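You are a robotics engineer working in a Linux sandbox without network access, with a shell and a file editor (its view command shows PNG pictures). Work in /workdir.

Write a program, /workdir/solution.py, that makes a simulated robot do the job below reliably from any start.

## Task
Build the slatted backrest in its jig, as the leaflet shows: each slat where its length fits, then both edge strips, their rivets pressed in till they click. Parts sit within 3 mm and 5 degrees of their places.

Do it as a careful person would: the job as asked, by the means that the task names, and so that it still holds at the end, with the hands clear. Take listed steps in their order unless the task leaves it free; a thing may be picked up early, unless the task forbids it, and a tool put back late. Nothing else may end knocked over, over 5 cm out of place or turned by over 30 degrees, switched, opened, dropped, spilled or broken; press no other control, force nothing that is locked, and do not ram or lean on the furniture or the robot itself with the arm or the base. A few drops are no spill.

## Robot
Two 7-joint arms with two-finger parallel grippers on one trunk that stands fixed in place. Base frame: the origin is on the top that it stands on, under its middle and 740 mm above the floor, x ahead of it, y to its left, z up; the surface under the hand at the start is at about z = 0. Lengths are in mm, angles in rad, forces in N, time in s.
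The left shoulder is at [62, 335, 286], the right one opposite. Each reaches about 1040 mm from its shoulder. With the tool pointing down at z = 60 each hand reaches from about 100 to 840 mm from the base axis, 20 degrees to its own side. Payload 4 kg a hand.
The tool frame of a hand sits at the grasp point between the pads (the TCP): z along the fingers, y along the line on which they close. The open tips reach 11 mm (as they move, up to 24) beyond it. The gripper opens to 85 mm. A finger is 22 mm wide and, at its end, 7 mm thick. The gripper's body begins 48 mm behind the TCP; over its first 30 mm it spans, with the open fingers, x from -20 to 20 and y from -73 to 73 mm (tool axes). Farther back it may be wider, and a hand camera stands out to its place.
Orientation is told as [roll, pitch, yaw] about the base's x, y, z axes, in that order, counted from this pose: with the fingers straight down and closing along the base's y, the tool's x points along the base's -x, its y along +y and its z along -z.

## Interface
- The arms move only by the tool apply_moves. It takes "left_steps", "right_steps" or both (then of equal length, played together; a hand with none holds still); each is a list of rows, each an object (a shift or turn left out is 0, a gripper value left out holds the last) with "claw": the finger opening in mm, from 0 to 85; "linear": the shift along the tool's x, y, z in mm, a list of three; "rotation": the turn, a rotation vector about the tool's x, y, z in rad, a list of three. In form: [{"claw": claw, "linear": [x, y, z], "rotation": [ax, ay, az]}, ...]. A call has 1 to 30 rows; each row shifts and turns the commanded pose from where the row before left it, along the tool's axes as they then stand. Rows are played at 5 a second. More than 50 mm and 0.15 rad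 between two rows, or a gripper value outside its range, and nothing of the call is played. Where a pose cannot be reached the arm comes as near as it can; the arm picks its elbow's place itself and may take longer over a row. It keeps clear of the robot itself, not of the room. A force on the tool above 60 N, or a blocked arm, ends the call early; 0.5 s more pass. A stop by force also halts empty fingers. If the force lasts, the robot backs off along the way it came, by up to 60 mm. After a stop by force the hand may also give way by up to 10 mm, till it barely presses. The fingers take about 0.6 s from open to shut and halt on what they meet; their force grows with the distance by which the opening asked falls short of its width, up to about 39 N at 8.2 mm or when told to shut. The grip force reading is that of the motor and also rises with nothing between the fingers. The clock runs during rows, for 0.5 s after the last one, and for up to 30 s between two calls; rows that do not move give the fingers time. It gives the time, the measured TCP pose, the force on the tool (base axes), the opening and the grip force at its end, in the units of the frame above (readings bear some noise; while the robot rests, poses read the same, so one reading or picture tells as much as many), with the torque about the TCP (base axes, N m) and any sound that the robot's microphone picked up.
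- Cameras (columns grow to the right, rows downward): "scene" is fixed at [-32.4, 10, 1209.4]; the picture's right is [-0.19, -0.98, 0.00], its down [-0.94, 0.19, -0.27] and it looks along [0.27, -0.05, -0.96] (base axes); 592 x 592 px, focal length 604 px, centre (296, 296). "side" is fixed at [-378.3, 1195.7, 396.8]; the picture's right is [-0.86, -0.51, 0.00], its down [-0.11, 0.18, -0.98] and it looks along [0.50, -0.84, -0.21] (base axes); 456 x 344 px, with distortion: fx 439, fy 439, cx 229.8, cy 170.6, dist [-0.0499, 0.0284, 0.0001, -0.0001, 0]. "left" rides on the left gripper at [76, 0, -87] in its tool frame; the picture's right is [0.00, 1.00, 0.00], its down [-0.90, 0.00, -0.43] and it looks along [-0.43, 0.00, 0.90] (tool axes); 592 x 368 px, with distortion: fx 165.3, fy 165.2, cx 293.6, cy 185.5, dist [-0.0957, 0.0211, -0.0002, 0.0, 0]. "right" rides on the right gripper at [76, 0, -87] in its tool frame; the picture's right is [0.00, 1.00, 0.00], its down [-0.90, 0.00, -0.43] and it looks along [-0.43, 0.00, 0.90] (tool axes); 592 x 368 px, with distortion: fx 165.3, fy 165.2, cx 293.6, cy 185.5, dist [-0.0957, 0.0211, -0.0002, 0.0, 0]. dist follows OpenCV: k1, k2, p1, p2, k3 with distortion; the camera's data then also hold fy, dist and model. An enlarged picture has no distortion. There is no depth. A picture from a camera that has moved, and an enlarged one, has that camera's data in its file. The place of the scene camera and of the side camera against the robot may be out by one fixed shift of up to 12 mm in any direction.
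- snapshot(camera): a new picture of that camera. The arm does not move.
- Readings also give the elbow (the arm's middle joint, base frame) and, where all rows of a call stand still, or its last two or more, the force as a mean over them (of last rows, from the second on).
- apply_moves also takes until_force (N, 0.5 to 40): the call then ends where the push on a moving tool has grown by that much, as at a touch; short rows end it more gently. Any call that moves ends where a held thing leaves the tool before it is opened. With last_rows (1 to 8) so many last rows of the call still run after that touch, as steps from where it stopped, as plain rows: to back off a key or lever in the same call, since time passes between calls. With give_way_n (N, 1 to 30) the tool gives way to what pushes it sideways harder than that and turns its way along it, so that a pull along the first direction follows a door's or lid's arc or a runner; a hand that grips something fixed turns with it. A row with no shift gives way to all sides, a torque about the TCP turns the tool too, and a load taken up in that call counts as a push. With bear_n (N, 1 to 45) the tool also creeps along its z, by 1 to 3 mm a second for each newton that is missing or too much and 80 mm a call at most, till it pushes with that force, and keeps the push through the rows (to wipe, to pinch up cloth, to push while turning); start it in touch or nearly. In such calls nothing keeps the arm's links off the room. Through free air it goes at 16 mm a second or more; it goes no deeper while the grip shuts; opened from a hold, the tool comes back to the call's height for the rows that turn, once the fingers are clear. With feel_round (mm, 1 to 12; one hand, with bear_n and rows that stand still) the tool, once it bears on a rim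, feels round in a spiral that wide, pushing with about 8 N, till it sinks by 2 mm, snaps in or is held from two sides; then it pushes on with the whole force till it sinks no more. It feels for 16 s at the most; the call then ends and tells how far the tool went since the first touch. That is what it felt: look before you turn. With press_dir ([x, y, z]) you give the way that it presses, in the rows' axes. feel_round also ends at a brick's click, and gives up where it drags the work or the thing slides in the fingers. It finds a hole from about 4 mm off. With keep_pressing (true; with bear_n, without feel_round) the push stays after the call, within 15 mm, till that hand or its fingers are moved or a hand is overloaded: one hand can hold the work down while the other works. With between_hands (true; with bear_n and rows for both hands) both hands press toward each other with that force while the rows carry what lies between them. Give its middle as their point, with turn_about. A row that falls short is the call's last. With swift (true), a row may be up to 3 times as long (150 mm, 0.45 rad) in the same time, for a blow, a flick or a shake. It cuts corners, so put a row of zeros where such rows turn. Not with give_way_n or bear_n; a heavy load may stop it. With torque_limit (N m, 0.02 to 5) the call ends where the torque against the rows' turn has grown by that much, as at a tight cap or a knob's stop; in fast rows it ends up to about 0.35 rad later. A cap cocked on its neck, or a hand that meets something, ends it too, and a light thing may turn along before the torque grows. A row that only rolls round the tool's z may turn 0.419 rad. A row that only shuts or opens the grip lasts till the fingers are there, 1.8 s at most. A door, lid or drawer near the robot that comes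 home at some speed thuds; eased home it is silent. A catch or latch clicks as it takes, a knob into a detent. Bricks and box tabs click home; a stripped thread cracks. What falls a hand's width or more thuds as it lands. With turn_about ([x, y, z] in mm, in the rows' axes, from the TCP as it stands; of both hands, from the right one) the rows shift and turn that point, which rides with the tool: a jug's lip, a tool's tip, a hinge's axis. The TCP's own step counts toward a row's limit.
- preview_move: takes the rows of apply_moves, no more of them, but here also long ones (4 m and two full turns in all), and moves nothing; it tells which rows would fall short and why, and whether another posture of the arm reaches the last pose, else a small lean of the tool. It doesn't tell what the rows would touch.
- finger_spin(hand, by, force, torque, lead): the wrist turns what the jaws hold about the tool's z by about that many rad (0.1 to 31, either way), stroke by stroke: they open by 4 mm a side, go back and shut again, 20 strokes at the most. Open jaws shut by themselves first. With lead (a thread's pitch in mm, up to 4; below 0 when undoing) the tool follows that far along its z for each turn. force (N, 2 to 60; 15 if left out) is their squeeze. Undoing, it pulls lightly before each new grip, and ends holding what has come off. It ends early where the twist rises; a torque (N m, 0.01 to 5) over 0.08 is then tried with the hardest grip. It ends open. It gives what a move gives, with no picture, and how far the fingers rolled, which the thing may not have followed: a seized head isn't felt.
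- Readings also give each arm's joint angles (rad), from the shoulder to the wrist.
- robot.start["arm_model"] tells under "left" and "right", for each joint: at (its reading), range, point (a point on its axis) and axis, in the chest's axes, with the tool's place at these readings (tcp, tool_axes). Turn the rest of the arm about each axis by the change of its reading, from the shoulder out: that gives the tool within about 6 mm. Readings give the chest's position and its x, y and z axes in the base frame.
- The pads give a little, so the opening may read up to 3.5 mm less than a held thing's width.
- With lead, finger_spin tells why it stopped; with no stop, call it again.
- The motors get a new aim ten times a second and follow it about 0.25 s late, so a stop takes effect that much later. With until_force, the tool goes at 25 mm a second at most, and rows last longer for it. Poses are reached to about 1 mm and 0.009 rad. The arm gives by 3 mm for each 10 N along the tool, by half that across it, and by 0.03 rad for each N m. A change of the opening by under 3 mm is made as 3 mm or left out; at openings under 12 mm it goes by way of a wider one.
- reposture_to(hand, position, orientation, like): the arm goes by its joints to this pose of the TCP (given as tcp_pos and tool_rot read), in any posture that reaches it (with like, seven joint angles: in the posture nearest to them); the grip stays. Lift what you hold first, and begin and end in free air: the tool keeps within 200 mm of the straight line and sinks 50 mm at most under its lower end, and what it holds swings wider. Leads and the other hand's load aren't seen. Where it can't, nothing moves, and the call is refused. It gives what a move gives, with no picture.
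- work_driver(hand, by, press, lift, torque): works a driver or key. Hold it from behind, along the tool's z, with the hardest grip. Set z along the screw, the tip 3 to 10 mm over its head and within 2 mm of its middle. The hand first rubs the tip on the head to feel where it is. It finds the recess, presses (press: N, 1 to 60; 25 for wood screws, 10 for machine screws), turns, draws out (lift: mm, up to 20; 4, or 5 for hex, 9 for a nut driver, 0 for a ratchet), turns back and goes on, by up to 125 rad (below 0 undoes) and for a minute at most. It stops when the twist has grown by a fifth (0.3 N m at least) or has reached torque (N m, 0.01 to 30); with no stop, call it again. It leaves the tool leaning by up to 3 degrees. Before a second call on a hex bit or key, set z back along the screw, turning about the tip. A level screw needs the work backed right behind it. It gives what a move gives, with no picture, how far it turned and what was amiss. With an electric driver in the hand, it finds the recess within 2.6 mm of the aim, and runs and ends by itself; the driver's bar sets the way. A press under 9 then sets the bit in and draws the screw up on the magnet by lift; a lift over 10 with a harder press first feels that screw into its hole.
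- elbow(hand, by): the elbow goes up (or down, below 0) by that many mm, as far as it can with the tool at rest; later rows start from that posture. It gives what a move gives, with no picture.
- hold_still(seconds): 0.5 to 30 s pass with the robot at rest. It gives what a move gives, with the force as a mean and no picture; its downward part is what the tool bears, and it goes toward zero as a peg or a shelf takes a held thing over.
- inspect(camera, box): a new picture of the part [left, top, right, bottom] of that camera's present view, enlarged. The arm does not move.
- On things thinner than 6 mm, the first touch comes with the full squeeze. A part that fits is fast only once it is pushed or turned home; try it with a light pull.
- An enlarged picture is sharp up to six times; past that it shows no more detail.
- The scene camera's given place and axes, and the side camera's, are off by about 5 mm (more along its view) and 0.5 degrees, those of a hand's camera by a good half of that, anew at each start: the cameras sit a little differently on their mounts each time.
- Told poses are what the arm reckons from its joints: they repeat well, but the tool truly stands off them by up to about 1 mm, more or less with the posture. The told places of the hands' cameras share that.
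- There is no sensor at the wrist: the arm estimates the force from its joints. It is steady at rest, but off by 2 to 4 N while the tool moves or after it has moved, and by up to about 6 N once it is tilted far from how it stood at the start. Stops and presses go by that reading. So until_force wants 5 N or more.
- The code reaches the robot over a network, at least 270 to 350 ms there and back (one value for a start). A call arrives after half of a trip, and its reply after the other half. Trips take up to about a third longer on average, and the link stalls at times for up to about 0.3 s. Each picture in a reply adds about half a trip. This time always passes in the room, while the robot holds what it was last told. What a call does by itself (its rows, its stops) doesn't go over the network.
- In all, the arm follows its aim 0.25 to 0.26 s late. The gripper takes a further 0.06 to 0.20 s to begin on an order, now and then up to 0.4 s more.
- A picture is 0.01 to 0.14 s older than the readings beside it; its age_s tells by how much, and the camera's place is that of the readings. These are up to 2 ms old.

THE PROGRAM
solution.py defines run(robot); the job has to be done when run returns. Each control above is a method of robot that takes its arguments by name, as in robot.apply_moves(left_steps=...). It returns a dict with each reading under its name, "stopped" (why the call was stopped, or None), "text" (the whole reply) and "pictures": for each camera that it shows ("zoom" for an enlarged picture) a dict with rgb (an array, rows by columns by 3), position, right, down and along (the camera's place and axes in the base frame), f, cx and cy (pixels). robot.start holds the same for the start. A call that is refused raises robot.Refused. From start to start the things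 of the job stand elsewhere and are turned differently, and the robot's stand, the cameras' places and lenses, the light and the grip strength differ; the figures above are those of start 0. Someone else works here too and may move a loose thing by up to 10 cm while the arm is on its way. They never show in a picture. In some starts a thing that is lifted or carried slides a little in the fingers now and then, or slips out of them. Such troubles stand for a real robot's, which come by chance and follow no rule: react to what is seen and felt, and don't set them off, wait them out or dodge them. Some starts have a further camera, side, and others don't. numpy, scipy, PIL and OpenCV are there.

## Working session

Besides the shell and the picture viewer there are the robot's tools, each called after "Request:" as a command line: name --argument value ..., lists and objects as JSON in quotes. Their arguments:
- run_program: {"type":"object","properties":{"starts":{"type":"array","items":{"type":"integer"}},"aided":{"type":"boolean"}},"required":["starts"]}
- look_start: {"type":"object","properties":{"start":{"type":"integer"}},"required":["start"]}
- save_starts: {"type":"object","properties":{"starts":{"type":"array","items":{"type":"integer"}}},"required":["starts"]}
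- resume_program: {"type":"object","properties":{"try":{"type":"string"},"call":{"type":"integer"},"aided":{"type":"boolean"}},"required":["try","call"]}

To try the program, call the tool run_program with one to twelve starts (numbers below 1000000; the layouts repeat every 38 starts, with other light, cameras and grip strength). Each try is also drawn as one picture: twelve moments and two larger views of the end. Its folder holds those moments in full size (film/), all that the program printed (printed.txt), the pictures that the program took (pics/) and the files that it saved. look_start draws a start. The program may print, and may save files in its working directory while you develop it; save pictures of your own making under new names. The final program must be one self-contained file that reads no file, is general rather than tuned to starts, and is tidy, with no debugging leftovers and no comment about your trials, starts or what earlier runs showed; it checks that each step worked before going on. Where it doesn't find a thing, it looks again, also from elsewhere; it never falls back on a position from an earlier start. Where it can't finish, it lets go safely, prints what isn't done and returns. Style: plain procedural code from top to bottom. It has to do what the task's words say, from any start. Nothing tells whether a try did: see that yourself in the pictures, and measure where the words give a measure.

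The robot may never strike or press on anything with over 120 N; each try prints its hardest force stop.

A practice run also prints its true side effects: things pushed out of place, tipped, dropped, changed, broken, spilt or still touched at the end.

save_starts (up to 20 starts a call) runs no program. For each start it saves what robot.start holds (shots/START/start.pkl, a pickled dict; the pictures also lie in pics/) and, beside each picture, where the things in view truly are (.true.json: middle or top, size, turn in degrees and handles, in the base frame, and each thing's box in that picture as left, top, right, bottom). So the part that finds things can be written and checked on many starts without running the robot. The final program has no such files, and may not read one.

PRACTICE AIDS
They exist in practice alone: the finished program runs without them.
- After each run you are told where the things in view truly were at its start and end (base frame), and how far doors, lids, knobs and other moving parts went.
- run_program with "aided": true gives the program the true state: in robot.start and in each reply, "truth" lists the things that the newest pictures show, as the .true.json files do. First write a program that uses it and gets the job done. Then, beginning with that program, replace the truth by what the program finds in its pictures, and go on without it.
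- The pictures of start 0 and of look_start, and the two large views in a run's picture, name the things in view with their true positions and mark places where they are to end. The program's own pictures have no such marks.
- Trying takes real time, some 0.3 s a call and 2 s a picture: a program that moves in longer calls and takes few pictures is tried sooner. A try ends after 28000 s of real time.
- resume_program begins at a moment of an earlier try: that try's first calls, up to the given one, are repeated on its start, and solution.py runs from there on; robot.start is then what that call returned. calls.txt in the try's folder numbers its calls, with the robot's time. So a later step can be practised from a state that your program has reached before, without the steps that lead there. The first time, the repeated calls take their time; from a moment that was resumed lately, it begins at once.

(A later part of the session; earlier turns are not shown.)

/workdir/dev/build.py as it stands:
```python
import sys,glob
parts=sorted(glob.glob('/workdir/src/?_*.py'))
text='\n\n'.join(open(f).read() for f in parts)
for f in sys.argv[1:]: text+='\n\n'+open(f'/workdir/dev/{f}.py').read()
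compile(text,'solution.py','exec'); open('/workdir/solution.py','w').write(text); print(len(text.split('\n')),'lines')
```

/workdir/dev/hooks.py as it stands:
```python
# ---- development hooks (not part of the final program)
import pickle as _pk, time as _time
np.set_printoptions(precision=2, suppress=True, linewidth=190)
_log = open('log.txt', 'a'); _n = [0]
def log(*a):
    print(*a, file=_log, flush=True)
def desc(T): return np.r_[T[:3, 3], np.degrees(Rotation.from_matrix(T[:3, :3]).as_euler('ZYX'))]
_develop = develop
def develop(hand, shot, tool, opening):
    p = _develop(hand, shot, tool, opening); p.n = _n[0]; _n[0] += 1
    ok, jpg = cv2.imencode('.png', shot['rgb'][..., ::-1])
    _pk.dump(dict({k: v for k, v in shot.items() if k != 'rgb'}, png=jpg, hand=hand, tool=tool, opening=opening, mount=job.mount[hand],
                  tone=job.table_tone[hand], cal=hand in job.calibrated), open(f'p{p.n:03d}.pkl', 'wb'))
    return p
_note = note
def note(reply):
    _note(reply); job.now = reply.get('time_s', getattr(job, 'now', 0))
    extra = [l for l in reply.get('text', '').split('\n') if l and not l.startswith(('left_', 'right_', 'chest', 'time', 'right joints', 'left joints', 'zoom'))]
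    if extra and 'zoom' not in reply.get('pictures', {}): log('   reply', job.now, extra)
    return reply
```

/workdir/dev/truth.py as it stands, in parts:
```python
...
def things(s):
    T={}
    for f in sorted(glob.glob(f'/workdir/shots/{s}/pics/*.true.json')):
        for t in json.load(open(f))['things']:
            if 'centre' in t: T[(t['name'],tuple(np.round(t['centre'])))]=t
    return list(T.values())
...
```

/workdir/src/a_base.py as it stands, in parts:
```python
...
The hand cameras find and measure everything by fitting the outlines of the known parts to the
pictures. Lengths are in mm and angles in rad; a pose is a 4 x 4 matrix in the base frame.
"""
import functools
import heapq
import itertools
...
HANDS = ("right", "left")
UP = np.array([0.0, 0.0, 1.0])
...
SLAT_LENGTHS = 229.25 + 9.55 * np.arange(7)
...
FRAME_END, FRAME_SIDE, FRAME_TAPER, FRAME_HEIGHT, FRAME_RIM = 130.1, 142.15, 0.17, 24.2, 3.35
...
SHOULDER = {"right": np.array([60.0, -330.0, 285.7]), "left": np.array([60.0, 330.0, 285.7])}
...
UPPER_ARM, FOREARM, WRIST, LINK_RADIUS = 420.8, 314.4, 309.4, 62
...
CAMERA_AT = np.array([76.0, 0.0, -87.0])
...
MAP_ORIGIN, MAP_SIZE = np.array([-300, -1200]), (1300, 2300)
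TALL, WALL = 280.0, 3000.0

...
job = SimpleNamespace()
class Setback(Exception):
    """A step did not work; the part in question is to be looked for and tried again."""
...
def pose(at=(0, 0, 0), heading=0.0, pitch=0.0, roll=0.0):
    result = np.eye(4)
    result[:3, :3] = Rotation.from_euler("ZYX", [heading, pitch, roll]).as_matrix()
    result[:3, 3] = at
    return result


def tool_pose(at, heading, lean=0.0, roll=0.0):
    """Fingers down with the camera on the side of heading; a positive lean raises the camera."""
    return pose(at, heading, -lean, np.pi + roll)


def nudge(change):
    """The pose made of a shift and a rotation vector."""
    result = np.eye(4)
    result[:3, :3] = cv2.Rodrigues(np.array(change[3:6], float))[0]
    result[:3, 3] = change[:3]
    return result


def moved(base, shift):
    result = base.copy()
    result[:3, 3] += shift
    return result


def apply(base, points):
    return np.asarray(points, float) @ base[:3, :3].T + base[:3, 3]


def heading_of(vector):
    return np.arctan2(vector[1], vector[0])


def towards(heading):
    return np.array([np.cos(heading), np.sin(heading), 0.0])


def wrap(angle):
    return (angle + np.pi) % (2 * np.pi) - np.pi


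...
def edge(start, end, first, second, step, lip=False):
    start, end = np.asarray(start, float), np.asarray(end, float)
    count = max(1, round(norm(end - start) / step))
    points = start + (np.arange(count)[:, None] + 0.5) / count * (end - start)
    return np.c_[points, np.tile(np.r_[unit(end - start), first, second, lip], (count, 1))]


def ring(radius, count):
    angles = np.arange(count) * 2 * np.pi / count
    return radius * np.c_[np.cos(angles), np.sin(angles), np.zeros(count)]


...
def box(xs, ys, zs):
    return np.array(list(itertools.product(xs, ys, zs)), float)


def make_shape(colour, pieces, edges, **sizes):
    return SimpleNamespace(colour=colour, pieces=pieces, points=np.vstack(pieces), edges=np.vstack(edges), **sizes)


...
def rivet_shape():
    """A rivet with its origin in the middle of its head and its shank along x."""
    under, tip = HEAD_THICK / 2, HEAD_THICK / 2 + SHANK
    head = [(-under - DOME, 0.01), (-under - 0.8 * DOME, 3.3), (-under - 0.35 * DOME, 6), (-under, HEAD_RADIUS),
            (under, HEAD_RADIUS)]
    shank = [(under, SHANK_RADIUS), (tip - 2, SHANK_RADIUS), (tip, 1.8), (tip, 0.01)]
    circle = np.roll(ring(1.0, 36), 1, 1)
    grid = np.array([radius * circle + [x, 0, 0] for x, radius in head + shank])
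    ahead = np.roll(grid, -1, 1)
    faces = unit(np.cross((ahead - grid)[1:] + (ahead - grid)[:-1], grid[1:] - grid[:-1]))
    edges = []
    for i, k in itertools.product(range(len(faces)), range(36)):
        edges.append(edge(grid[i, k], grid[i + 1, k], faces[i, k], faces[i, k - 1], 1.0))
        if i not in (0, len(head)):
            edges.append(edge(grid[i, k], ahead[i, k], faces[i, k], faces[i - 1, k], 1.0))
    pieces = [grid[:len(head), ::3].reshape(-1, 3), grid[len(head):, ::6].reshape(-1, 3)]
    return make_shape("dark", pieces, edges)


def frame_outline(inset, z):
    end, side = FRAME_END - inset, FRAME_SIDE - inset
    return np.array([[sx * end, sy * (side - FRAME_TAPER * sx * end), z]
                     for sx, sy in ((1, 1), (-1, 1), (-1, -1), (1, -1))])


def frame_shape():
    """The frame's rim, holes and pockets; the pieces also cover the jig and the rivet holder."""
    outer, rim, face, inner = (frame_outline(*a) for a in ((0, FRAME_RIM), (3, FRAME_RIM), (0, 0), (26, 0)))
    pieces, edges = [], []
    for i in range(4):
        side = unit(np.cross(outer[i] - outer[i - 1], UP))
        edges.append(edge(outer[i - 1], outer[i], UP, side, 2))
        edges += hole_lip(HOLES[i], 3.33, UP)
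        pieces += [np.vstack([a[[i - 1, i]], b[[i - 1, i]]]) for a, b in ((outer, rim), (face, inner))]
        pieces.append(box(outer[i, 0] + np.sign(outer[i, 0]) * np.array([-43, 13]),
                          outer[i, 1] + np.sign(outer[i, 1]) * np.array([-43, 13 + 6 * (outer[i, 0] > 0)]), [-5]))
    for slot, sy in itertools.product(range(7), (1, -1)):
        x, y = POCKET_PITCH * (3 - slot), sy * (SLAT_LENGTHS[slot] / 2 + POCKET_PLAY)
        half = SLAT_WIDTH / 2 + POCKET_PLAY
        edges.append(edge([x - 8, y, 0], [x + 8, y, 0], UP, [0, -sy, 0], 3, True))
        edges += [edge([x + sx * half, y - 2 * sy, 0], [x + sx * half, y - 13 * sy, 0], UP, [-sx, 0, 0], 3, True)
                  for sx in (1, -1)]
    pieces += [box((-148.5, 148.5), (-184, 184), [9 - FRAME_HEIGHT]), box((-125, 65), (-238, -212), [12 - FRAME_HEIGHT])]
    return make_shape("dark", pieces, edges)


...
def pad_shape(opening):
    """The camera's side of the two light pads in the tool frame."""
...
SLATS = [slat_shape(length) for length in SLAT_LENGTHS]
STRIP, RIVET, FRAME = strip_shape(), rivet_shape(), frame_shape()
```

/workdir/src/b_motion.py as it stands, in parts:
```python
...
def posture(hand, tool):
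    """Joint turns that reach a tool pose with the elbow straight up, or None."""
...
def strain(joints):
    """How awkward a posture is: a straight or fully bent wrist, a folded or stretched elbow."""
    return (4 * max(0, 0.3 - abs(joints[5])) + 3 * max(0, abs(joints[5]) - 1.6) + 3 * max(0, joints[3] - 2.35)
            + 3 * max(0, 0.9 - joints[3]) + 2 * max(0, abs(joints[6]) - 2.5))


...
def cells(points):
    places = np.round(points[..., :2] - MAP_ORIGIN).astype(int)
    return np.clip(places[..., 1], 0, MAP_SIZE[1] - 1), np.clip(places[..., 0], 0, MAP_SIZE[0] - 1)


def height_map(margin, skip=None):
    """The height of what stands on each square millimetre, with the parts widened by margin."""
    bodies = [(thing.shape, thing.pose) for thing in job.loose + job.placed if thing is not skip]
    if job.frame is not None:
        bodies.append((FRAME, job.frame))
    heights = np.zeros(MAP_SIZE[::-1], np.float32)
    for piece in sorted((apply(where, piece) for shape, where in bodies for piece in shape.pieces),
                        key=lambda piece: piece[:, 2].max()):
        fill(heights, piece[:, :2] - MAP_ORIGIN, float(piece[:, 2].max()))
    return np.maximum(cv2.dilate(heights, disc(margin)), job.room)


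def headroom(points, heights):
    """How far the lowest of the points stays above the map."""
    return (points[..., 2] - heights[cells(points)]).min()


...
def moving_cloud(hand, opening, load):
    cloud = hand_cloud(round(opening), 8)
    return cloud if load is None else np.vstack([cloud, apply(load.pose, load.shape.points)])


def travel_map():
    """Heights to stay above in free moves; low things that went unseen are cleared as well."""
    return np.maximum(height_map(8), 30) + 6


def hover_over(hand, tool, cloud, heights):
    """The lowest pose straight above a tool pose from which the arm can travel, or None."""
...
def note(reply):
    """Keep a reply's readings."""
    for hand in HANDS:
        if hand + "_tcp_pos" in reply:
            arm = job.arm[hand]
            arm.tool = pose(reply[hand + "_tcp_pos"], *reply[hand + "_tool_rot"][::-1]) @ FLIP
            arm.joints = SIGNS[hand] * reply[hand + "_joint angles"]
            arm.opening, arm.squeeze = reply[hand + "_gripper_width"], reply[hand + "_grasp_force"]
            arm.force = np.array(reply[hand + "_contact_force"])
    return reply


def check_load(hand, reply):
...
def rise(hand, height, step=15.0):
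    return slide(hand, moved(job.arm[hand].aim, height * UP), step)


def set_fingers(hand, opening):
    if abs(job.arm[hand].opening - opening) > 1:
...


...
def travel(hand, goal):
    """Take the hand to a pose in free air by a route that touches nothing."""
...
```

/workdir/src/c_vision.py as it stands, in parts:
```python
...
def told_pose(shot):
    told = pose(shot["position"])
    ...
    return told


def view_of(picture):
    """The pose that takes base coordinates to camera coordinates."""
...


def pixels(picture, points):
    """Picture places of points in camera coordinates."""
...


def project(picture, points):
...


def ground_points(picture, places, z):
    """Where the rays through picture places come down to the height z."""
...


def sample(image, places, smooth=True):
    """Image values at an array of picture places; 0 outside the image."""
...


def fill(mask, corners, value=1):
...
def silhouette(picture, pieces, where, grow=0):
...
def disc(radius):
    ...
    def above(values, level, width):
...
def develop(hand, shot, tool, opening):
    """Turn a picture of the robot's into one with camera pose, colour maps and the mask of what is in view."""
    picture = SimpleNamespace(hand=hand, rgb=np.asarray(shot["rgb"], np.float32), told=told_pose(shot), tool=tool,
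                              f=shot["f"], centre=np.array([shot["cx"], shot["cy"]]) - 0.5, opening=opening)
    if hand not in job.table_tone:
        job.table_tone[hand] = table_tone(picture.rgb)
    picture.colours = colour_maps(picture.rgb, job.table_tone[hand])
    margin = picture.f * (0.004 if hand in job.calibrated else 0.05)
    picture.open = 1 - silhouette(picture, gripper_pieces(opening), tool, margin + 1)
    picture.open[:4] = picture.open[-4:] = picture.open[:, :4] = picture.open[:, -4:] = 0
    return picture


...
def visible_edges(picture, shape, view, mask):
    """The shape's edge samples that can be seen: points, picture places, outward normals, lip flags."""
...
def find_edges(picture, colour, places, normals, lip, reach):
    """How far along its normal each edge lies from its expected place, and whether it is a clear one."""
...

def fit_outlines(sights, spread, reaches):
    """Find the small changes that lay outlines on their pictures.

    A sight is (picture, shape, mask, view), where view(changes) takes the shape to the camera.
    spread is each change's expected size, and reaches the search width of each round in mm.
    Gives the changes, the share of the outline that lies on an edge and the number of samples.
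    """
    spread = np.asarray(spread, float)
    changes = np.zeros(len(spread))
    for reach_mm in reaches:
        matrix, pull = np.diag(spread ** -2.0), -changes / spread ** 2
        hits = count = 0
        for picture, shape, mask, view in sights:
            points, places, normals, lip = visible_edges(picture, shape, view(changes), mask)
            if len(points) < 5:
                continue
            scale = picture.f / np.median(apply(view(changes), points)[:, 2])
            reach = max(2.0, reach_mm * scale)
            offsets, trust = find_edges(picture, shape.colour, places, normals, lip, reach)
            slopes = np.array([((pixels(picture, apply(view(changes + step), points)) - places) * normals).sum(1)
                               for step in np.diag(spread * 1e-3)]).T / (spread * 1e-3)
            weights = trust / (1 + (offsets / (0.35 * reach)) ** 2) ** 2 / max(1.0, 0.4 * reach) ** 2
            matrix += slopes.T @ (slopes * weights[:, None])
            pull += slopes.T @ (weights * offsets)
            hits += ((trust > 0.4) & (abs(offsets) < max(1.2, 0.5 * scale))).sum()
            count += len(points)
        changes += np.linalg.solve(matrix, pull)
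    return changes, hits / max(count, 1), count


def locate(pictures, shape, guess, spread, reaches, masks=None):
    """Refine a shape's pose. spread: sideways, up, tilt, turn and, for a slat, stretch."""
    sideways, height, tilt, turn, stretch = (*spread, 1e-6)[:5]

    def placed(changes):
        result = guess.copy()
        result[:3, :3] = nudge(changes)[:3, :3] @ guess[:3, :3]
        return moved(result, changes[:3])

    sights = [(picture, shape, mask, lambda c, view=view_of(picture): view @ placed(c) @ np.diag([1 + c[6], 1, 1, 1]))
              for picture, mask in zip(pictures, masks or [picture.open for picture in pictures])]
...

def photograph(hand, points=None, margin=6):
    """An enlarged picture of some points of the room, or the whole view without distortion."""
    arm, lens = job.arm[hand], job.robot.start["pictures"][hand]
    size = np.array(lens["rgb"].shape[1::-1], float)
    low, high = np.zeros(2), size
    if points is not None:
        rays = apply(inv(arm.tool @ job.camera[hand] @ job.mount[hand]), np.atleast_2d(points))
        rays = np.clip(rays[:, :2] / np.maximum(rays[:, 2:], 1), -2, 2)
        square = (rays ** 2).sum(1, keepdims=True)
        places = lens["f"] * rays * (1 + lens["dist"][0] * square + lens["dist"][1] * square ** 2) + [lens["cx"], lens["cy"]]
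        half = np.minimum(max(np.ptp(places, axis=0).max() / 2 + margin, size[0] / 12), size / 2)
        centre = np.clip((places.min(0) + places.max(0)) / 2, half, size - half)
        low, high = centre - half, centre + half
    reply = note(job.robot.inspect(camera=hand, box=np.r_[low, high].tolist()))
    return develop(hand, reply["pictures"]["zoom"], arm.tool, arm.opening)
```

View /workdir/view/a.png

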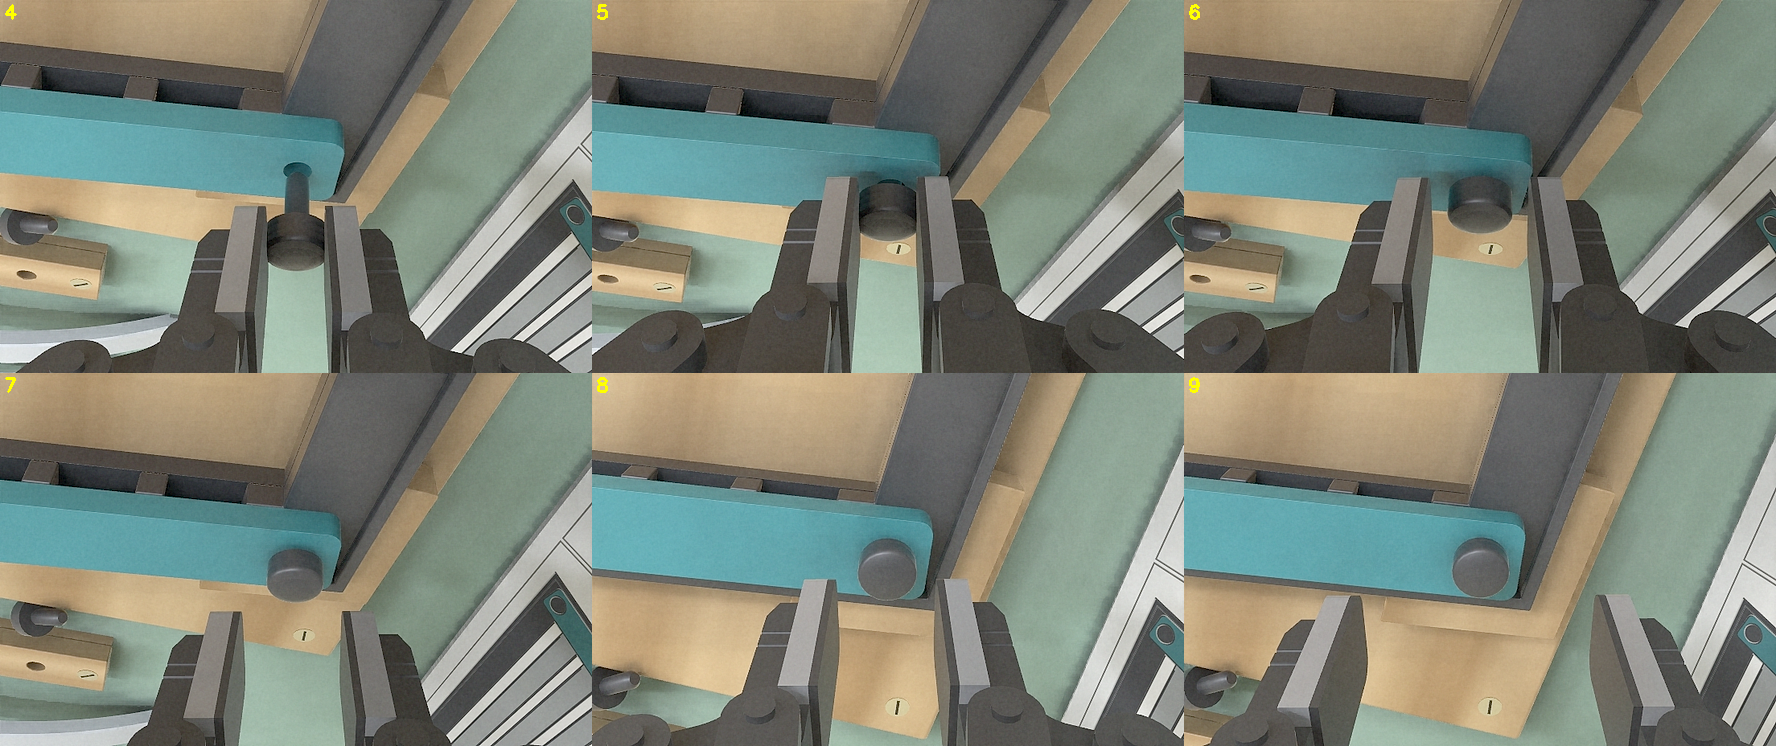

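```bash
cd /workdir && python - <<'E'
s=open('src/c_vision.py').read()
a=s.index("def fit_outlines"); b=s.index("def photograph")
s=s[:a]+'''def fit_outlines(sights, spread, reaches):
    """Find the small changes that lay outlines on their pictures.

    A sight is (picture, shape, mask, view), where view(changes) takes the shape to the camera.
    spread is each change's expected size, and reaches the search width of each round in mm.
    Gives the changes, the outline's visible points and whether each of them lies on an edge.
    """
    spread = np.asarray(spread, float)
    changes = np.zeros(len(spread))
    for reach_mm in reaches:
        matrix, pull = np.diag(spread ** -2.0), -changes / spread ** 2
        seen, hits = [np.zeros((0, 3))], [np.zeros(0, bool)]
        for picture, shape, mask, view in sights:
            points, places, normals, lip = visible_edges(picture, shape, view(changes), mask)
            if len(points) < 5:
                continue
            scale = picture.f / np.median(apply(view(changes), points)[:, 2])
            reach = max(2.0, reach_mm * scale)
            offsets, trust = find_edges(picture, shape.colour, places, normals, lip, reach)
            slopes = np.array([((pixels(picture, apply(view(changes + step), points)) - places) * normals).sum(1)
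                               for step in np.diag(spread * 1e-3)]).T / (spread * 1e-3)
            weights = trust / (1 + (offsets / (0.35 * reach)) ** 2) ** 2 / max(1.0, 0.4 * reach) ** 2
            matrix += slopes.T @ (slopes * weights[:, None])
            pull += slopes.T @ (weights * offsets)
            seen.append(points)
            hits.append((trust > 0.4) & (abs(offsets) < max(1.2, 0.5 * scale)))
        changes += np.linalg.solve(matrix, pull)
    return changes, np.vstack(seen), np.concatenate(hits)


def locate(pictures, shape, guess, spread, reach, hidden_by=()):
    """Refine a shape's pose. spread: shifts and turns about its own axes and, for a slat, its stretch.

    The result's share is the part of the outline that lies on edges; ends is the same for a bar's ends.
    """
    def view(picture):
        return lambda changes: view_of(picture) @ guess @ nudge(changes) @ np.diag([1 + changes[6], 1, 1, 1])

    sights = [(picture, shape, uncovered(picture, hidden_by), view(picture)) for picture in pictures]
    reaches = [*np.geomspace(reach, 0.6, 3 + int(2 * np.log(reach / 0.6))), 0.6]
    changes, points, hits = fit_outlines(sights, (*spread, 1e-6)[:7], reaches)
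    at_ends = abs(points[:, 0]) > shape.points[:, 0].max() - 0.5
    return SimpleNamespace(shape=shape, pose=guess @ nudge(changes), stretch=1 + changes[6],
                           share=hits.sum() / max(len(hits), 20), ends=hits[at_ends].sum() / max(at_ends.sum(), 5))


def uncovered(picture, things, grow=2):
    """The mask of the pixels that show neither the hand nor one of the things."""
    mask = picture.open
    for thing in things:
        mask = mask & (1 - silhouette(picture, thing.shape.pieces, thing.pose, grow))
    return mask


'''+s[b:]
s=s.replace('''        half = np.minimum(max(np.ptp(places, axis=0).max() / 2 + margin, size[0] / 12), size / 2)
''','''        half = size / 2 * np.clip(((np.ptp(places, axis=0) + 2 * margin) / size).max(), 1 / 6, 1)
''')
open('src/c_vision.py','w').write(s)

s=open('src/b_motion.py').read()
s=s.replace('''def height_map(margin, skip=None):
    """The height of what stands on each square millimetre, with the parts widened by margin."""
    bodies''','''def part_heights(margin, skip=None):
    """The height of the jig and the parts on each square millimetre, all widened by margin."""
    bodies''')
s=s.replace("heights = np.zeros(MAP_SIZE[::-1], np.float32)","heights = np.full(MAP_SIZE[::-1], TABLE, np.float32)")
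s=s.replace("    return np.maximum(cv2.dilate(heights, disc(margin)), job.room)\n",'''    return cv2.dilate(heights, disc(margin))


def height_map(margin, skip=None):
    return np.maximum(part_heights(margin, skip), job.room)
''')
s=s.replace('''            arm.force = np.array(reply[hand + "_contact_force"])
''','''            arm.force = np.array(reply[hand + "_contact_force"])
    job.clicks += any(line.startswith("heard") and ("snap" in line or "click" in line)
                      for line in reply["text"].splitlines())
''')
open('src/b_motion.py','w').write(s)
s=open('src/a_base.py').read()
s=s.replace("TALL, WALL = 280.0, 3000.0","TABLE, TALL, WALL = -1.0, 280.0, 3000.0\nPOSTS = [((0, 0), 58), ((60, -330), 50), ((60, 330), 50)]  # The robot's trunk and the feet of its arms.")
open('src/a_base.py','w').write(s)
E
cat > src/d_find.py <<'E'
# ---------------------------------------------------------------------------------- looking round

def cheapest(options, judge):
    """The option with the least sum of its own cost and the judge's; the judge's None rules it out."""
    best, least = None, np.inf
    for option in sorted(options, key=lambda option: option.cost):
        if option.cost >= least:
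            break
        extra = judge(option, least - option.cost)
        if extra is not None and option.cost + extra < least:
            best, least = option, option.cost + extra
    return best


def look(points, height, hands=HANDS, wish=lambda tool, eye: 0.0):
    """Take a camera above some points and photograph them. wish gives each pose a further cost."""
    points = np.atleast_2d(points)
    centre = points.mean(0)
    slants = [np.zeros(3)] + [size * towards(k * np.pi / 4) for size in (0.22, 0.45, 0.7) for k in range(8)]
    options = []
    for heading, lean in itertools.product(np.arange(16) * np.pi / 8, (0, 0.3, -0.3, 0.6, -0.6)):
        upright = tool_pose((0, 0, 0), heading, lean)
        for slant in slants:
            eye = centre + height * (UP + slant)
            x, y, z = ((points - eye) @ upright[:3, :3]).T
            if (x > -0.45 * z).all() and (x < 0.3 * z).all() and (abs(y) < 1.2 * z).all():
                tool = moved(upright, eye - upright[:3, :3] @ CAMERA_AT)
                cost = 3 * norm(slant) + 0.5 * abs(lean) + wish(tool, eye)
                options += [SimpleNamespace(cost=cost, hand=hand, tool=tool) for hand in hands]
    heights = travel_map()

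    def judge(option, allowed):
        arm, joints = job.arm[option.hand], posture(option.hand, option.tool)
        if joints is None:
            return None
        cost = strain(joints) + 0.3 * abs(joints - arm.joints).max() + setbacks_at(option.hand, option.tool)
        cloud = moving_cloud(option.hand, arm.opening, None)
        if cost < allowed and headroom(apply(option.tool, cloud), heights) > 3:
            return None if hover_over(option.hand, option.tool, cloud, heights) is None else cost
        return None

    for _ in range(3):
        view = cheapest(options, judge)
        if view is None:
            break
        try:
            travel(view.hand, view.tool)
            return photograph(view.hand, points)
        except Setback:
            job.setbacks.append(view)
    raise Setback("no camera gets a view there")


def setbacks_at(hand, tool):
    """A cost for poses like those at which something went wrong before."""
    return sum(2.5 for old in job.setbacks if old.hand == hand and norm(old.tool[:3, 3] - tool[:3, 3]) < 30
               and norm(old.tool[:3, :3] - tool[:3, :3]) < 0.5)


def look_twice(points, height):
    """Two pictures of some points from directions that differ enough to tell heights."""
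    first = look(points, height, job.calibrated)
    before = first.told[:3, 3]
    second = look(points, height, [first.hand], lambda tool, eye: 30 * max(0, 0.42 - norm(eye - before) / height))
    return [first, second]


def from_above(picture, image, z):
    """An image laid on a 4 mm grid of the map, as if all that it shows lay at the height z."""
    xs, ys = np.meshgrid(*(start + np.arange(0, size, 4) for start, size in zip(MAP_ORIGIN, MAP_SIZE)))
    return sample((image * picture.open).astype(np.float32), project(picture, np.dstack([xs, ys, np.full(xs.shape, z)])))


def map_room(pictures):
    """Mark as obstacles all places where neither table nor a known part has been seen."""
    for picture in pictures:
        seen = (from_above(picture, picture.colours["table"], 0) > 0.6).astype(np.uint8)
        job.table |= cv2.morphologyEx(seen, cv2.MORPH_OPEN, disc(1))
    job.table |= (part_heights(8)[::4, ::4] > 0).astype(np.uint8)
    labels, _ = ndimage.label(cv2.morphologyEx(job.table, cv2.MORPH_CLOSE, disc(7)))
    sizes = np.bincount(labels.ravel())
    free = (labels > 0) & (sizes[labels] > 0.15 * sizes[1:].max())
    inside = [np.argwhere(free)[:, ::-1]] + [(place[:2] + ring(150, 16)[:, :2] - MAP_ORIGIN) / 4 for place in job.stands]
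    inside = np.vstack(inside)
    inside = fill(np.zeros_like(job.table), np.vstack([inside, inside * [0, 1]])) > 0
    # Obstacles may lean back a little from their foot, as a leaflet on its stand does.
    depth = np.cumsum(~free, 1)
    depth -= np.maximum.accumulate(depth * free, 1)
    room = np.where(inside, np.where(free, TABLE, np.minimum(20 + 16 * depth, TALL)), WALL).astype(np.float32)
    for place, radius in POSTS:
        fill(room, (ring(radius, 16)[:, :2] + place - MAP_ORIGIN) / 4, TALL)
    job.room, job.room_for_links = (cv2.resize(cv2.dilate(room, disc(margin / 4)), MAP_SIZE, interpolation=cv2.INTER_NEAREST)
                                    for margin in (8, LINK_RADIUS + 4))


def scan_table(x, height):
    """Pictures of the table in bands across the robot's reach, taken from about the line at x."""
    ys = MAP_ORIGIN[1] + np.flatnonzero((job.room[:, 400:900] < 0).any(1))
    low, high = max(ys.min(), -1000) + 110, min(ys.max(), 720) - 110
    pictures = []
    for y in np.linspace(low, high, 2 + int((high - low) / 180)):
        try:
            pictures.append(look([[x - 350, y, 0], [x + 350, y, 0]], height, [HANDS[int(y > 0)]]))
        except Setback:
            continue
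        map_room(pictures[-1:])
    return pictures


# ------------------------------------------------------------------------ the frame and the cameras

def find_frame(pictures):
    """Search the pictures for the grey trapezoid with the jig's wood inside it."""
    seen = np.maximum(sum(from_above(picture, 1, FRAME_HEIGHT) for picture in pictures), 1)
    grey = sum(from_above(p, p.colours["dark"] + p.colours["slat"], FRAME_HEIGHT) for p in pictures) / seen
    wood = sum(from_above(p, p.colours["wood"], FRAME_HEIGHT) for p in pictures) / seen
    matches = []
    for heading in np.radians(np.arange(0, 360, 3)):
        outer, inner, middle = (fill(np.zeros((121, 121), np.float32),
                                     60 + apply(pose(heading=heading), frame_outline(inset, 0))[:, :2] / 4)
                                for inset in (2, 24, 45))
        score = cv2.filter2D(grey, -1, (outer - inner) / (outer - inner).sum()) + cv2.filter2D(wood, -1, middle / middle.sum())
        _, best, _, place = cv2.minMaxLoc(score)
        matches.append((best, heading, place))
    score, heading, place = max(matches)
    guess = pose([*(MAP_ORIGIN + 4 * np.array(place)), FRAME_HEIGHT], heading)
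    nearest = min(pictures, key=lambda picture: norm(picture.told[:3, 3] - guess[:3, 3]))
    return locate([nearest], FRAME, guess, (6, 6, 3, 1e-3, 1e-3, 0.03), 10).pose if score > 1.4 else None


def calibrate(hand):
    """Measure how a hand's camera sits on its mount, from its pads and three views of the frame."""
    set_fingers(hand, 30)
    points = apply(job.frame, ring(25, 4))
    azimuth = heading_of(job.frame[:3, 3] - SHOULDER[hand])
    pictures = []
    for spin in sorted((-1.9, 0, 1.9), key=lambda spin: spin * np.sign(job.arm[hand].joints[6]), reverse=True):
        look(points, 250, [hand], lambda tool, eye: 2 * abs(wrap(heading_of(tool[:3, 0]) - azimuth + spin)), False)
        pictures.append(photograph(hand, apply(job.frame, frame_outline(0, 0))))
    pads = pad_shape(job.arm[hand].opening)
    close_up = photograph(hand, apply(job.arm[hand].tool, pads.edges[:, :3]))
    level = pose([*job.frame[:2, 3], FRAME_HEIGHT], heading_of(job.frame[:3, 0]))

    def frame_at(changes):
        return level @ pose(changes[6:9], changes[9])

    def view(k):
        return lambda changes: (inv(moved(pictures[k].told, changes[10 + 3 * k:13 + 3 * k]) @ nudge(changes))
                                @ frame_at(changes))

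    sights = [(picture, FRAME, picture.open, view(k)) for k, picture in enumerate(pictures)]
    on_pads = (close_up, pads, np.ones_like(close_up.open), lambda changes: inv(close_up.told @ nudge(changes)) @ close_up.tool)
    spread = [3] * 3 + [0.006] * 3 + [5, 5, 0.3, 0.02] + [0.3] * 9
    changes, _, hits = fit_outlines(sights + [on_pads], spread, (10, 8, 6, 4, 3, 2, 1.5, 1, 0.6, 0.6))
    if hits.mean() < 0.55:
        raise Setback("the frame's outline does not fit the pictures")
    job.mount[hand], job.frame = nudge(changes), frame_at(changes)
    job.calibrated.append(hand)


# --------------------------------------------------------------------------------- the loose parts

def patches(picture, colour, z, known):
    """The whole patches of a colour that are no known thing, each as points at the height z."""
    mask = (picture.colours[colour] > 0.5) & uncovered(picture, known)
    if colour == "dark":
        mask &= 1 - silhouette(picture, FRAME.rails, job.frame, 2 + picture.f / 200)
        mask = cv2.morphologyEx(mask, cv2.MORPH_CLOSE, disc(max(1, picture.f / 300)))
    labels, _ = ndimage.label(cv2.morphologyEx(mask, cv2.MORPH_OPEN, disc(1)))
    cut = set(labels[cv2.erode(picture.open, disc(2)) == 0])
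    found = []
    for label in set(np.flatnonzero(np.bincount(labels.ravel()) > 25)) - cut - {0}:
        points = ground_points(picture, np.argwhere(labels == label)[:, ::-1], z)
        centre, sides, angle = cv2.minAreaRect(points[:, :2].astype(np.float32))
        if job.room[cells(np.array(centre))] < WALL:
            found.append(SimpleNamespace(points=points, centre=np.r_[centre, z], length=max(sides), width=min(sides),
                                         heading=np.radians(angle + 90 * (sides[1] > sides[0]))))
    return found


def resting(shape, where, heights):
    """A shape's pose raised or lowered till it stands on the map."""
    return moved(where, (TABLE / -2 - headroom(apply(where, shape.points), heights)) * UP)


def bar_guesses(patch, shape, heights):
    """The ways a bar may lie under a patch: upright first, then on either side or upside down."""
    rolls = (0, np.pi / 2, -np.pi / 2, np.pi) if shape.colour == "slat" else (0, np.pi / 2)
    guesses = []
    for roll in rolls:
        where = pose(patch.centre, patch.heading, 0, roll) @ pose((0, 0, -shape.height / 2))
        guesses.append(resting(shape, where, heights))
        end_heights = [heights[cells(apply(where, [side * 0.45 * shape.length, 0, 0]))] for side in (-1, 1)]
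        if abs(end_heights[0] - end_heights[1]) > 4:
            pitch = np.arcsin(np.clip((end_heights[0] - end_heights[1]) / (0.9 * shape.length), -0.5, 0.5))
            where = pose(patch.centre, patch.heading, pitch, roll) @ pose((0, 0, -shape.height / 2))
            guesses.append(resting(shape, where, heights))
    return guesses


def slat_of_length(length):
    return SLATS[np.argmin(abs(SLAT_LENGTHS - length))]


def fit_bar(pictures, shape, guesses):
    """The best fit of a bar among the guesses; for a slat this also settles which one it is."""
    fits = []
    for guess in guesses:
        give = 0.05 if shape.colour == "slat" else 1e-6
        fit = locate(pictures, shape, guess, (6, 4, 4, 0.05, 0.05, 0.05, give), 10, job.placed)
        if shape.colour == "slat":
            length = shape.length * fit.stretch
            fit = locate(pictures, slat_of_length(length), fit.pose, (1, 1, 1, 0.02, 0.01, 0.01), 1.5, job.placed)
        fits.append(fit)
        if fit.share > 0.8 and fit.ends > 0.6:
            break
    return max(fits, key=lambda fit: fit.share + 0.3 * fit.ends)


def nearest_pictures(pictures, point):
    """The two pictures that show a point most nearly from above."""
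    showing = [p for p in pictures if sample(p.open, project(p, point)[None, None], False)[0, 0]]
    return sorted(showing, key=lambda picture: norm(picture.told[:2, 3] - point[:2]))[:2]


def find_parts(pictures):
    """Add the loose parts that the pictures show to the known ones, in place of their older selves."""
    older, job.loose = job.loose, []
    heights, found = part_heights(0), []

    def is_new(point, colour, things, gap):
        return all(thing.shape.colour != colour or norm((middle_of(thing) - point)[:2]) > gap for thing in things)

    for colour, z in (("slat", 15), ("strip", 8)):
        seen = [(norm(p.told[:2, 3] - patch.centre[:2]), patch) for p in pictures for patch in patches(p, colour, z, job.placed)]
        for _, patch in sorted(seen, key=lambda pair: pair[0]):
            if 190 < patch.length < 340 and 6 < patch.width < 50 and is_new(patch.centre, colour, found, 18):
                shape = slat_of_length(patch.length) if colour == "slat" else STRIP
                fit = fit_bar(nearest_pictures(pictures, patch.centre), shape, bar_guesses(patch, shape, heights))
                if fit.share > 0.5 and is_new(middle_of(fit), colour, found, 12):
                    found.append(fit)
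    bars = found + job.placed
    seen = [(norm(p.told[:2, 3] - patch.centre[:2]), patch) for p in pictures for patch in rivet_patches(p, bars)]
    for _, patch in sorted(seen, key=lambda pair: pair[0]):
        if is_new(patch.centre, "dark", found, 13) and job.room[cells(patch.centre)] < TALL:
            guess = resting(RIVET, pose(patch.centre - 5 * towards(patch.heading), patch.heading), heights)
            found.append(SimpleNamespace(shape=RIVET, pose=guess))
    job.loose = found + [thing for thing in older if is_new(middle_of(thing), thing.shape.colour, found, 15)
                         and not (thing.shape.colour == "slat" and any(new.shape is thing.shape for new in found))]


def middle_of(thing):
    return apply(thing.pose, (thing.shape.points.min(0) + thing.shape.points.max(0)) / 2)


def rivet_patches(picture, known):
    return [patch for patch in patches(picture, "dark", 8, known) if 11 < patch.length < 36 and 7 < patch.width < 25]


def forget(thing):
    job.loose = [other for other in job.loose if other is not thing]


def fit_rivet(pictures, patch, heights):
    """The pose of the rivet under a patch: on its side, whichever way and at whatever slope, or on its head."""
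    centre = patch.points.mean(0)
    axis = heading_of(np.linalg.svd(patch.points - centre, full_matrices=False)[2][0])
    eye = pictures[0].told[:3, 3]
    levels = np.unique(np.round(heights[cells(centre + np.vstack([ring(5, 6), [0, 0, 0]]))]))
    attitudes = [(axis + turn, pitch) for turn in (0, np.pi) for pitch in (0.3, -0.05, -0.35)] + [(0, -np.pi / 2)]
    attitudes += [(axis + turn, 0.1) for turn in np.radians([30, -30, 150, -150, 60, -60, 120, -120, 90, -90])]
    fits = []
    for count, ((heading, pitch), level) in enumerate(itertools.product(attitudes, levels)):
        if count == 7 * len(levels) and max(fit.share for fit in fits) > 0.8:
            break
        where = pose((0, 0, 0), heading, pitch) @ pose((-3.5, 0, 0))
        z = level - TABLE / 2 - apply(where, RIVET.points)[:, 2].min()
        where = moved(where, eye + (centre - eye) * (z - eye[2]) / (centre[2] - eye[2]))
        fits.append(locate(pictures, RIVET, where, (2.5, 2.5, 1.5, 1e-6, 0.2, 0.25), 3.5))
    return max(fits, key=lambda fit: fit.share)


def examine_rivet(rivet):
    """Look closely at a supposed rivet and measure how it lies."""
    forget(rivet)
    near = middle_of(rivet)
    pictures = look_twice(near + ring(22, 4), 190)
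    found = [patch for patch in rivet_patches(pictures[0], job.placed) if norm((patch.centre - near)[:2]) < 35]
    for patch in sorted(found, key=lambda patch: norm(patch.centre - near)):
        rivets, job.loose = job.loose, [thing for thing in job.loose if thing.shape is not RIVET]
        heights, job.loose = part_heights(0), rivets
        fit = fit_rivet(pictures, patch, heights)
        if fit.share > 0.6:
            job.loose = [thing for thing in job.loose if norm(middle_of(thing) - middle_of(fit)) > 10] + [fit]
            return fit
    job.missed_at = near
    raise Setback("no rivet lies where one was seen")


def survey(x=330, height=427):
    """Scan the whole table and list the loose parts anew."""
    pictures = scan_table(x, height)
    job.loose = []
    find_parts(pictures)
    map_room([])


def search(shape):
    """The loose parts of a shape. If none is known, look where one was missed, then everywhere."""
    def known():
        return [thing for thing in job.loose if thing.shape is shape]

    if job.missed_at is not None:
        near, job.missed_at = job.missed_at * [1, 1, 0], None
        with contextlib.suppress(Setback):
            pictures = look_twice(near + ring(30, 4), 400, ring(130 + shape.points[:, 0].max(), 8) + near)
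            find_parts(pictures)
    for x, height in ((330, 427), (220, 380), (440, 427)):
        if not known():
            survey(x, height)
    if not known():
        raise Setback("the part is nowhere to be seen")
    return known()
E
python - <<'E'
s=open('/workdir/src/d_find.py').read()
s=s.replace('''def look(points, height, hands=HANDS, wish=lambda tool, eye: 0.0):
    """Take a camera above some points and photograph them. wish gives each pose a further cost."""
''','''def look(points, height, hands=HANDS, wish=lambda tool, eye: 0.0, showing=None):
    """Take a camera above some points and photograph them, or others. wish gives each pose a further cost."""
''')
s=s.replace("return photograph(view.hand, points)","return photograph(view.hand, points if showing is None else showing)")
s=s.replace('''def look_twice(points, height):''','''def look_twice(points, height, showing=None):''')
s=s.replace('''    first = look(points, height, job.calibrated)
    before = first.told[:3, 3]
    second = look(points, height, [first.hand], lambda tool, eye: 30 * max(0, 0.42 - norm(eye - before) / height))
''','''    first = look(points, height, job.calibrated, showing=showing)
    before = first.told[:3, 3]
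    second = look(points, height, [first.hand], lambda tool, eye: 30 * max(0, 0.42 - norm(eye - before) / height), showing)
''')
s=s.replace('''        look(points, 250, [hand], lambda tool, eye: 2 * abs(wrap(heading_of(tool[:3, 0]) - azimuth + spin)), False)
        pictures.append(photograph(hand, apply(job.frame, frame_outline(0, 0))))
''','''        pictures.append(look(points, 250, [hand], lambda tool, eye: 2 * abs(wrap(heading_of(tool[:3, 0]) - azimuth + spin)),
                             apply(job.frame, frame_outline(0, 0))))
''')
open('/workdir/src/d_find.py','w').write(s)
s=open('/workdir/src/a_base.py').read()
s=s.replace("import functools\n","import contextlib\nimport functools\n")
s=s.replace('''    pieces, edges = [], []
    for i in range(4):''','''    pieces, edges, rails = [], [], []
    for i in range(4):''')
s=s.replace('''        pieces.append(box(outer[i, 0]''','''        rails.append(np.vstack([outline[[i - 1, i]] * [1, 1, 0] + z * UP for outline in (outer, frame_outline(34, 0))
                                for z in (FRAME_RIM, 9 - FRAME_HEIGHT)]))
        pieces.append(box(outer[i, 0]''')
s=s.replace('''    return make_shape("dark", pieces, edges)


def tip_reach''','''    return make_shape("dark", pieces, edges, rails=rails)


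def tip_reach''')
open('/workdir/src/a_base.py','w').write(s)
E
cat > src/z_run.py <<'E'
# ---------------------------------------------------------------------------------------- the job

def begin(robot):
    """Raise both hands, map the table, find the frame, calibrate the cameras and list the parts."""
    vars(job).update(robot=robot, arm={hand: SimpleNamespace(load=None) for hand in HANDS}, camera={}, table_tone={},
                     mount={hand: np.eye(4) for hand in HANDS}, calibrated=[], frame=None, loose=[], placed=[],
                     setbacks=[], missed_at=None, parking=False, clicks=0, stands=list(SHOULDER.values()),
                     table=np.zeros((MAP_SIZE[1] // 4, MAP_SIZE[0] // 4), np.uint8))
    note(robot.start)
    pictures = []
    for hand in HANDS:
        arm = job.arm[hand]
        arm.aim = arm.tool
        job.camera[hand] = inv(arm.tool) @ told_pose(robot.start["pictures"][hand])
        job.stands.append(arm.tool[:3, 3])
        rise(hand, max(0, 340 - arm.tool[2, 3]), 30)
        pictures.append(photograph(hand))
    map_room(pictures)
    pictures = scan_table(330, 427)
    job.frame = find_frame(pictures)
    if job.frame is None:
        pictures += scan_table(440, 427)
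        job.frame = find_frame(pictures)
    if job.frame is None:
        raise Setback("the frame is nowhere to be seen")
    map_room([])
    for hand in HANDS[::-1] * 2:
        if hand not in job.calibrated and norm((job.frame[:3, 3] - SHOULDER[hand])[:2]) < 720:
            with contextlib.suppress(Setback):
                calibrate(hand)
    if not job.calibrated:
        raise Setback("no camera could be calibrated")
    find_parts(pictures)
    map_room([])
E
cat >> dev/hooks.py <<'E'
def _wrap(name, after=None):
    f = globals()[name]
    def g(*a, **k):
        t = _time.process_time()
        try: r = f(*a, **k)
        except Setback as e:
            log('!!', name, 'Setback:', e, 'pic', _n[0], 't', job.now); raise
        if after: after(r, _time.process_time() - t, *a, **k)
        return r
    globals()[name] = g
def _name(sh): return 'rivet' if sh is RIVET else 'strip' if sh is STRIP else 'frame' if sh is FRAME else f'slat{[s is sh for s in SLATS].index(True)}'
def _parts(r, t, *a, **k):
    for x in job.loose: log('  part', _name(x.shape), desc(x.pose), round(getattr(x, 'share', -1), 2), round(getattr(x, 'ends', -1), 2))
    _save()
def _save():
    cv2.imwrite('room.png', np.clip(np.maximum(height_map(0), 0)[::2, ::2] ** 0.5 * 12, 0, 255).astype(np.uint8))
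    _pk.dump(dict(table=job.table, stands=job.stands, frame=job.frame, mount=job.mount, tone=job.table_tone, camera=job.camera, calibrated=job.calibrated,
                  loose=[(_name(x.shape), x.pose) for x in job.loose], placed=[(_name(x.shape), x.pose) for x in job.placed],
                  lens={h: {k: v for k, v in job.robot.start['pictures'][h].items()} for h in HANDS}), open(f'state{_n[0]:03d}.pkl', 'wb'))
_wrap('find_parts', _parts)
_wrap('find_frame', lambda r, t, *a: log('frame', None if r is None else desc(r), round(t, 1)))
_wrap('calibrate', lambda r, t, h: log('calibrated', h, desc(job.mount[h]), 'frame', desc(job.frame)))
_wrap('look', lambda r, t, *a, **k: log(' look', r.hand, 'pic', r.n, desc(r.tool), job.arm[r.hand].joints, 'cpu', round(t, 1), 't', job.now))
_wrap('plan', lambda r, t, h, *a: (r is None or len(r) > 1 or t > 1) and log('  plan', h, r and [desc(x[0]).round() for x in r], round(t, 1)))
_wrap('travel')
E
cat > dev/x2.py <<'E'
def run(robot):
    t=_time.time(); begin(robot); print(len(job.loose), 'things', round(_time.time()-t), 's real', job.now)
E
python dev/build.py hooks x2 && python -c "
exec(open('/workdir/solution.py').read())" ; rm -f log.txt
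```

```text
1171 lines
```

Request:
run_program --starts '[0,27]' --aided true

```text
start 0: the program ran to its end; ended at 122 s after 41 calls; force stops 0; side effects: none; picture: runs/017_start0/film.png
truly, at the start (base frame, mm): back slat middle [370.0, 209.0, 14.0], turned 0.0 degrees; back slat middle [363.0, 254.0, 14.0], turned -3.0 degrees; back slat middle [362.0, 321.0, 14.0], turned 2.0 degrees; back slat middle [356.0, 360.0, 14.0], turned 0.0 degrees; back slat middle [356.0, -290.0, 14.0], turned 0.0 degrees; back slat middle [339.0, -340.0, 14.0], turned -3.0 degrees; back slat middle [331.0, -401.0, 14.0], turned 0.0 degrees; edge strip middle [419.0, 425.0, 4.0], turned -78.0 degrees; edge strip middle [423.0, -502.0, 4.0], turned 121.0 degrees; push rivet middle [161.0, -254.0, 8.0], turned 143.0 degrees; push rivet middle [261.0, -265.0, 6.0], turned 45.0 degrees; push rivet middle [313.0, -213.0, 6.0], turned -47.0 degrees; push rivet middle [217.0, -235.0, 6.0], turned 130.0 degrees; leaflet middle [668.0, 67.0, 133.0], turned -90.0 degrees; backrest frame middle [361.0, -15.0, 19.0], turned -90.0 degrees
truly, at the end (base frame, mm): back slat middle [370.0, 209.0, 14.0], turned 0.0 degrees; back slat middle [363.0, 254.0, 14.0], turned -3.0 degrees; back slat middle [362.0, 321.0, 14.0], turned 2.0 degrees; back slat middle [356.0, 360.0, 14.0], turned 0.0 degrees; back slat middle [356.0, -290.0, 14.0], turned 0.0 degrees; back slat middle [339.0, -340.0, 14.0], turned -3.0 degrees; back slat middle [331.0, -401.0, 14.0], turned 0.0 degrees; edge strip middle [419.0, 425.0, 4.0], turned -78.0 degrees; edge strip middle [423.0, -502.0, 4.0], turned 121.0 degrees; push rivet middle [161.0, -254.0, 8.0], turned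 143.0 degrees; push rivet middle [261.0, -265.0, 6.0], turned 45.0 degrees; push rivet middle [313.0, -213.0, 6.0], turned -47.0 degrees; push rivet middle [217.0, -235.0, 6.0], turned 130.0 degrees; backrest frame middle [361.0, -15.0, 19.0], turned -90.0 degrees; leaflet middle [668.0, 67.0, 133.0], turned -90.0 degrees; arm pad middle [326.0, 520.0, 14.0], turned -90.0 degrees
truly, parts that move: way bar (green end pushed in: it drives in; red: o slides from -5 (shut) to 5 (open) mm: 5 at the start, 5 to 5 on the way, 5 at the end
16 things 94 s real 121.0

start 27: the program ran to its end; ended at 89 s after 35 calls; force stops 0; side effects: none; picture: runs/017_start27/film.png
truly, at the start (base frame, mm): back slat middle [306.0, -240.0, 14.0], turned 0.0 degrees; back slat middle [291.0, -199.0, 14.0], turned -178.0 degrees; back slat middle [316.0, -147.0, 14.0], turned -2.0 degrees; back slat middle [291.0, 8.0, 14.0], turned 3.0 degrees; back slat middle [44.0, -708.0, 14.0], turned -176.0 degrees; back slat middle [295.0, -803.0, 14.0], turned 1.0 degrees; back slat middle [197.0, -868.0, 14.0], turned 0.0 degrees; edge strip middle [186.0, -69.0, 4.0], turned -81.0 degrees; edge strip middle [391.0, -943.0, 4.0], turned -106.0 degrees; push rivet middle [136.0, -609.0, 8.0], turned -141.0 degrees; push rivet middle [266.0, -765.0, 8.0], turned -61.0 degrees; push rivet middle [8.0, -565.0, 8.0], turned 87.0 degrees; cross screwdriver middle [450.0, 177.0, 101.0], turned -90.0 degrees; electric cross screwdriver middle [450.0, 262.0, 159.0], turned -90.0 degrees; way bar (green end pushed in: it drives in; red: o middle [445.0, 262.0, 108.0], slid to 5.0 (shut -5.0, open 5.0); arm pad middle [276.0, 70.0, 14.0], turned -90.0 degrees
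truly, at the end (base frame, mm): back slat middle [306.0, -240.0, 14.0], turned 0.0 degrees; back slat middle [291.0, -199.0, 14.0], turned -178.0 degrees; back slat middle [316.0, -147.0, 14.0], turned -2.0 degrees; back slat middle [291.0, 8.0, 14.0], turned 3.0 degrees; back slat middle [44.0, -708.0, 14.0], turned -176.0 degrees; back slat middle [295.0, -803.0, 14.0], turned 1.0 degrees; back slat middle [197.0, -868.0, 14.0], turned 0.0 degrees; edge strip middle [186.0, -69.0, 4.0], turned -81.0 degrees; edge strip middle [391.0, -943.0, 4.0], turned -106.0 degrees; push rivet middle [136.0, -609.0, 8.0], turned -141.0 degrees; push rivet middle [266.0, -765.0, 8.0], turned -61.0 degrees; push rivet middle [8.0, -565.0, 8.0], turned 87.0 degrees; push rivet middle [350.0, -750.0, 8.0], turned 6.0 degrees; backrest frame middle [311.0, -465.0, 19.0], turned -90.0 degrees; leaflet middle [597.0, -421.0, 133.0], turned -88.0 degrees; arm column middle [316.0, 605.0, 42.0], turned 90.0 degrees
truly, parts that move: way bar (green end pushed in: it drives in; red: o slides from -5 (shut) to 5 (open) mm: 5 at the start, 5 to 5 on the way, 5 at the end
18 things 70 s real 87.5
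```

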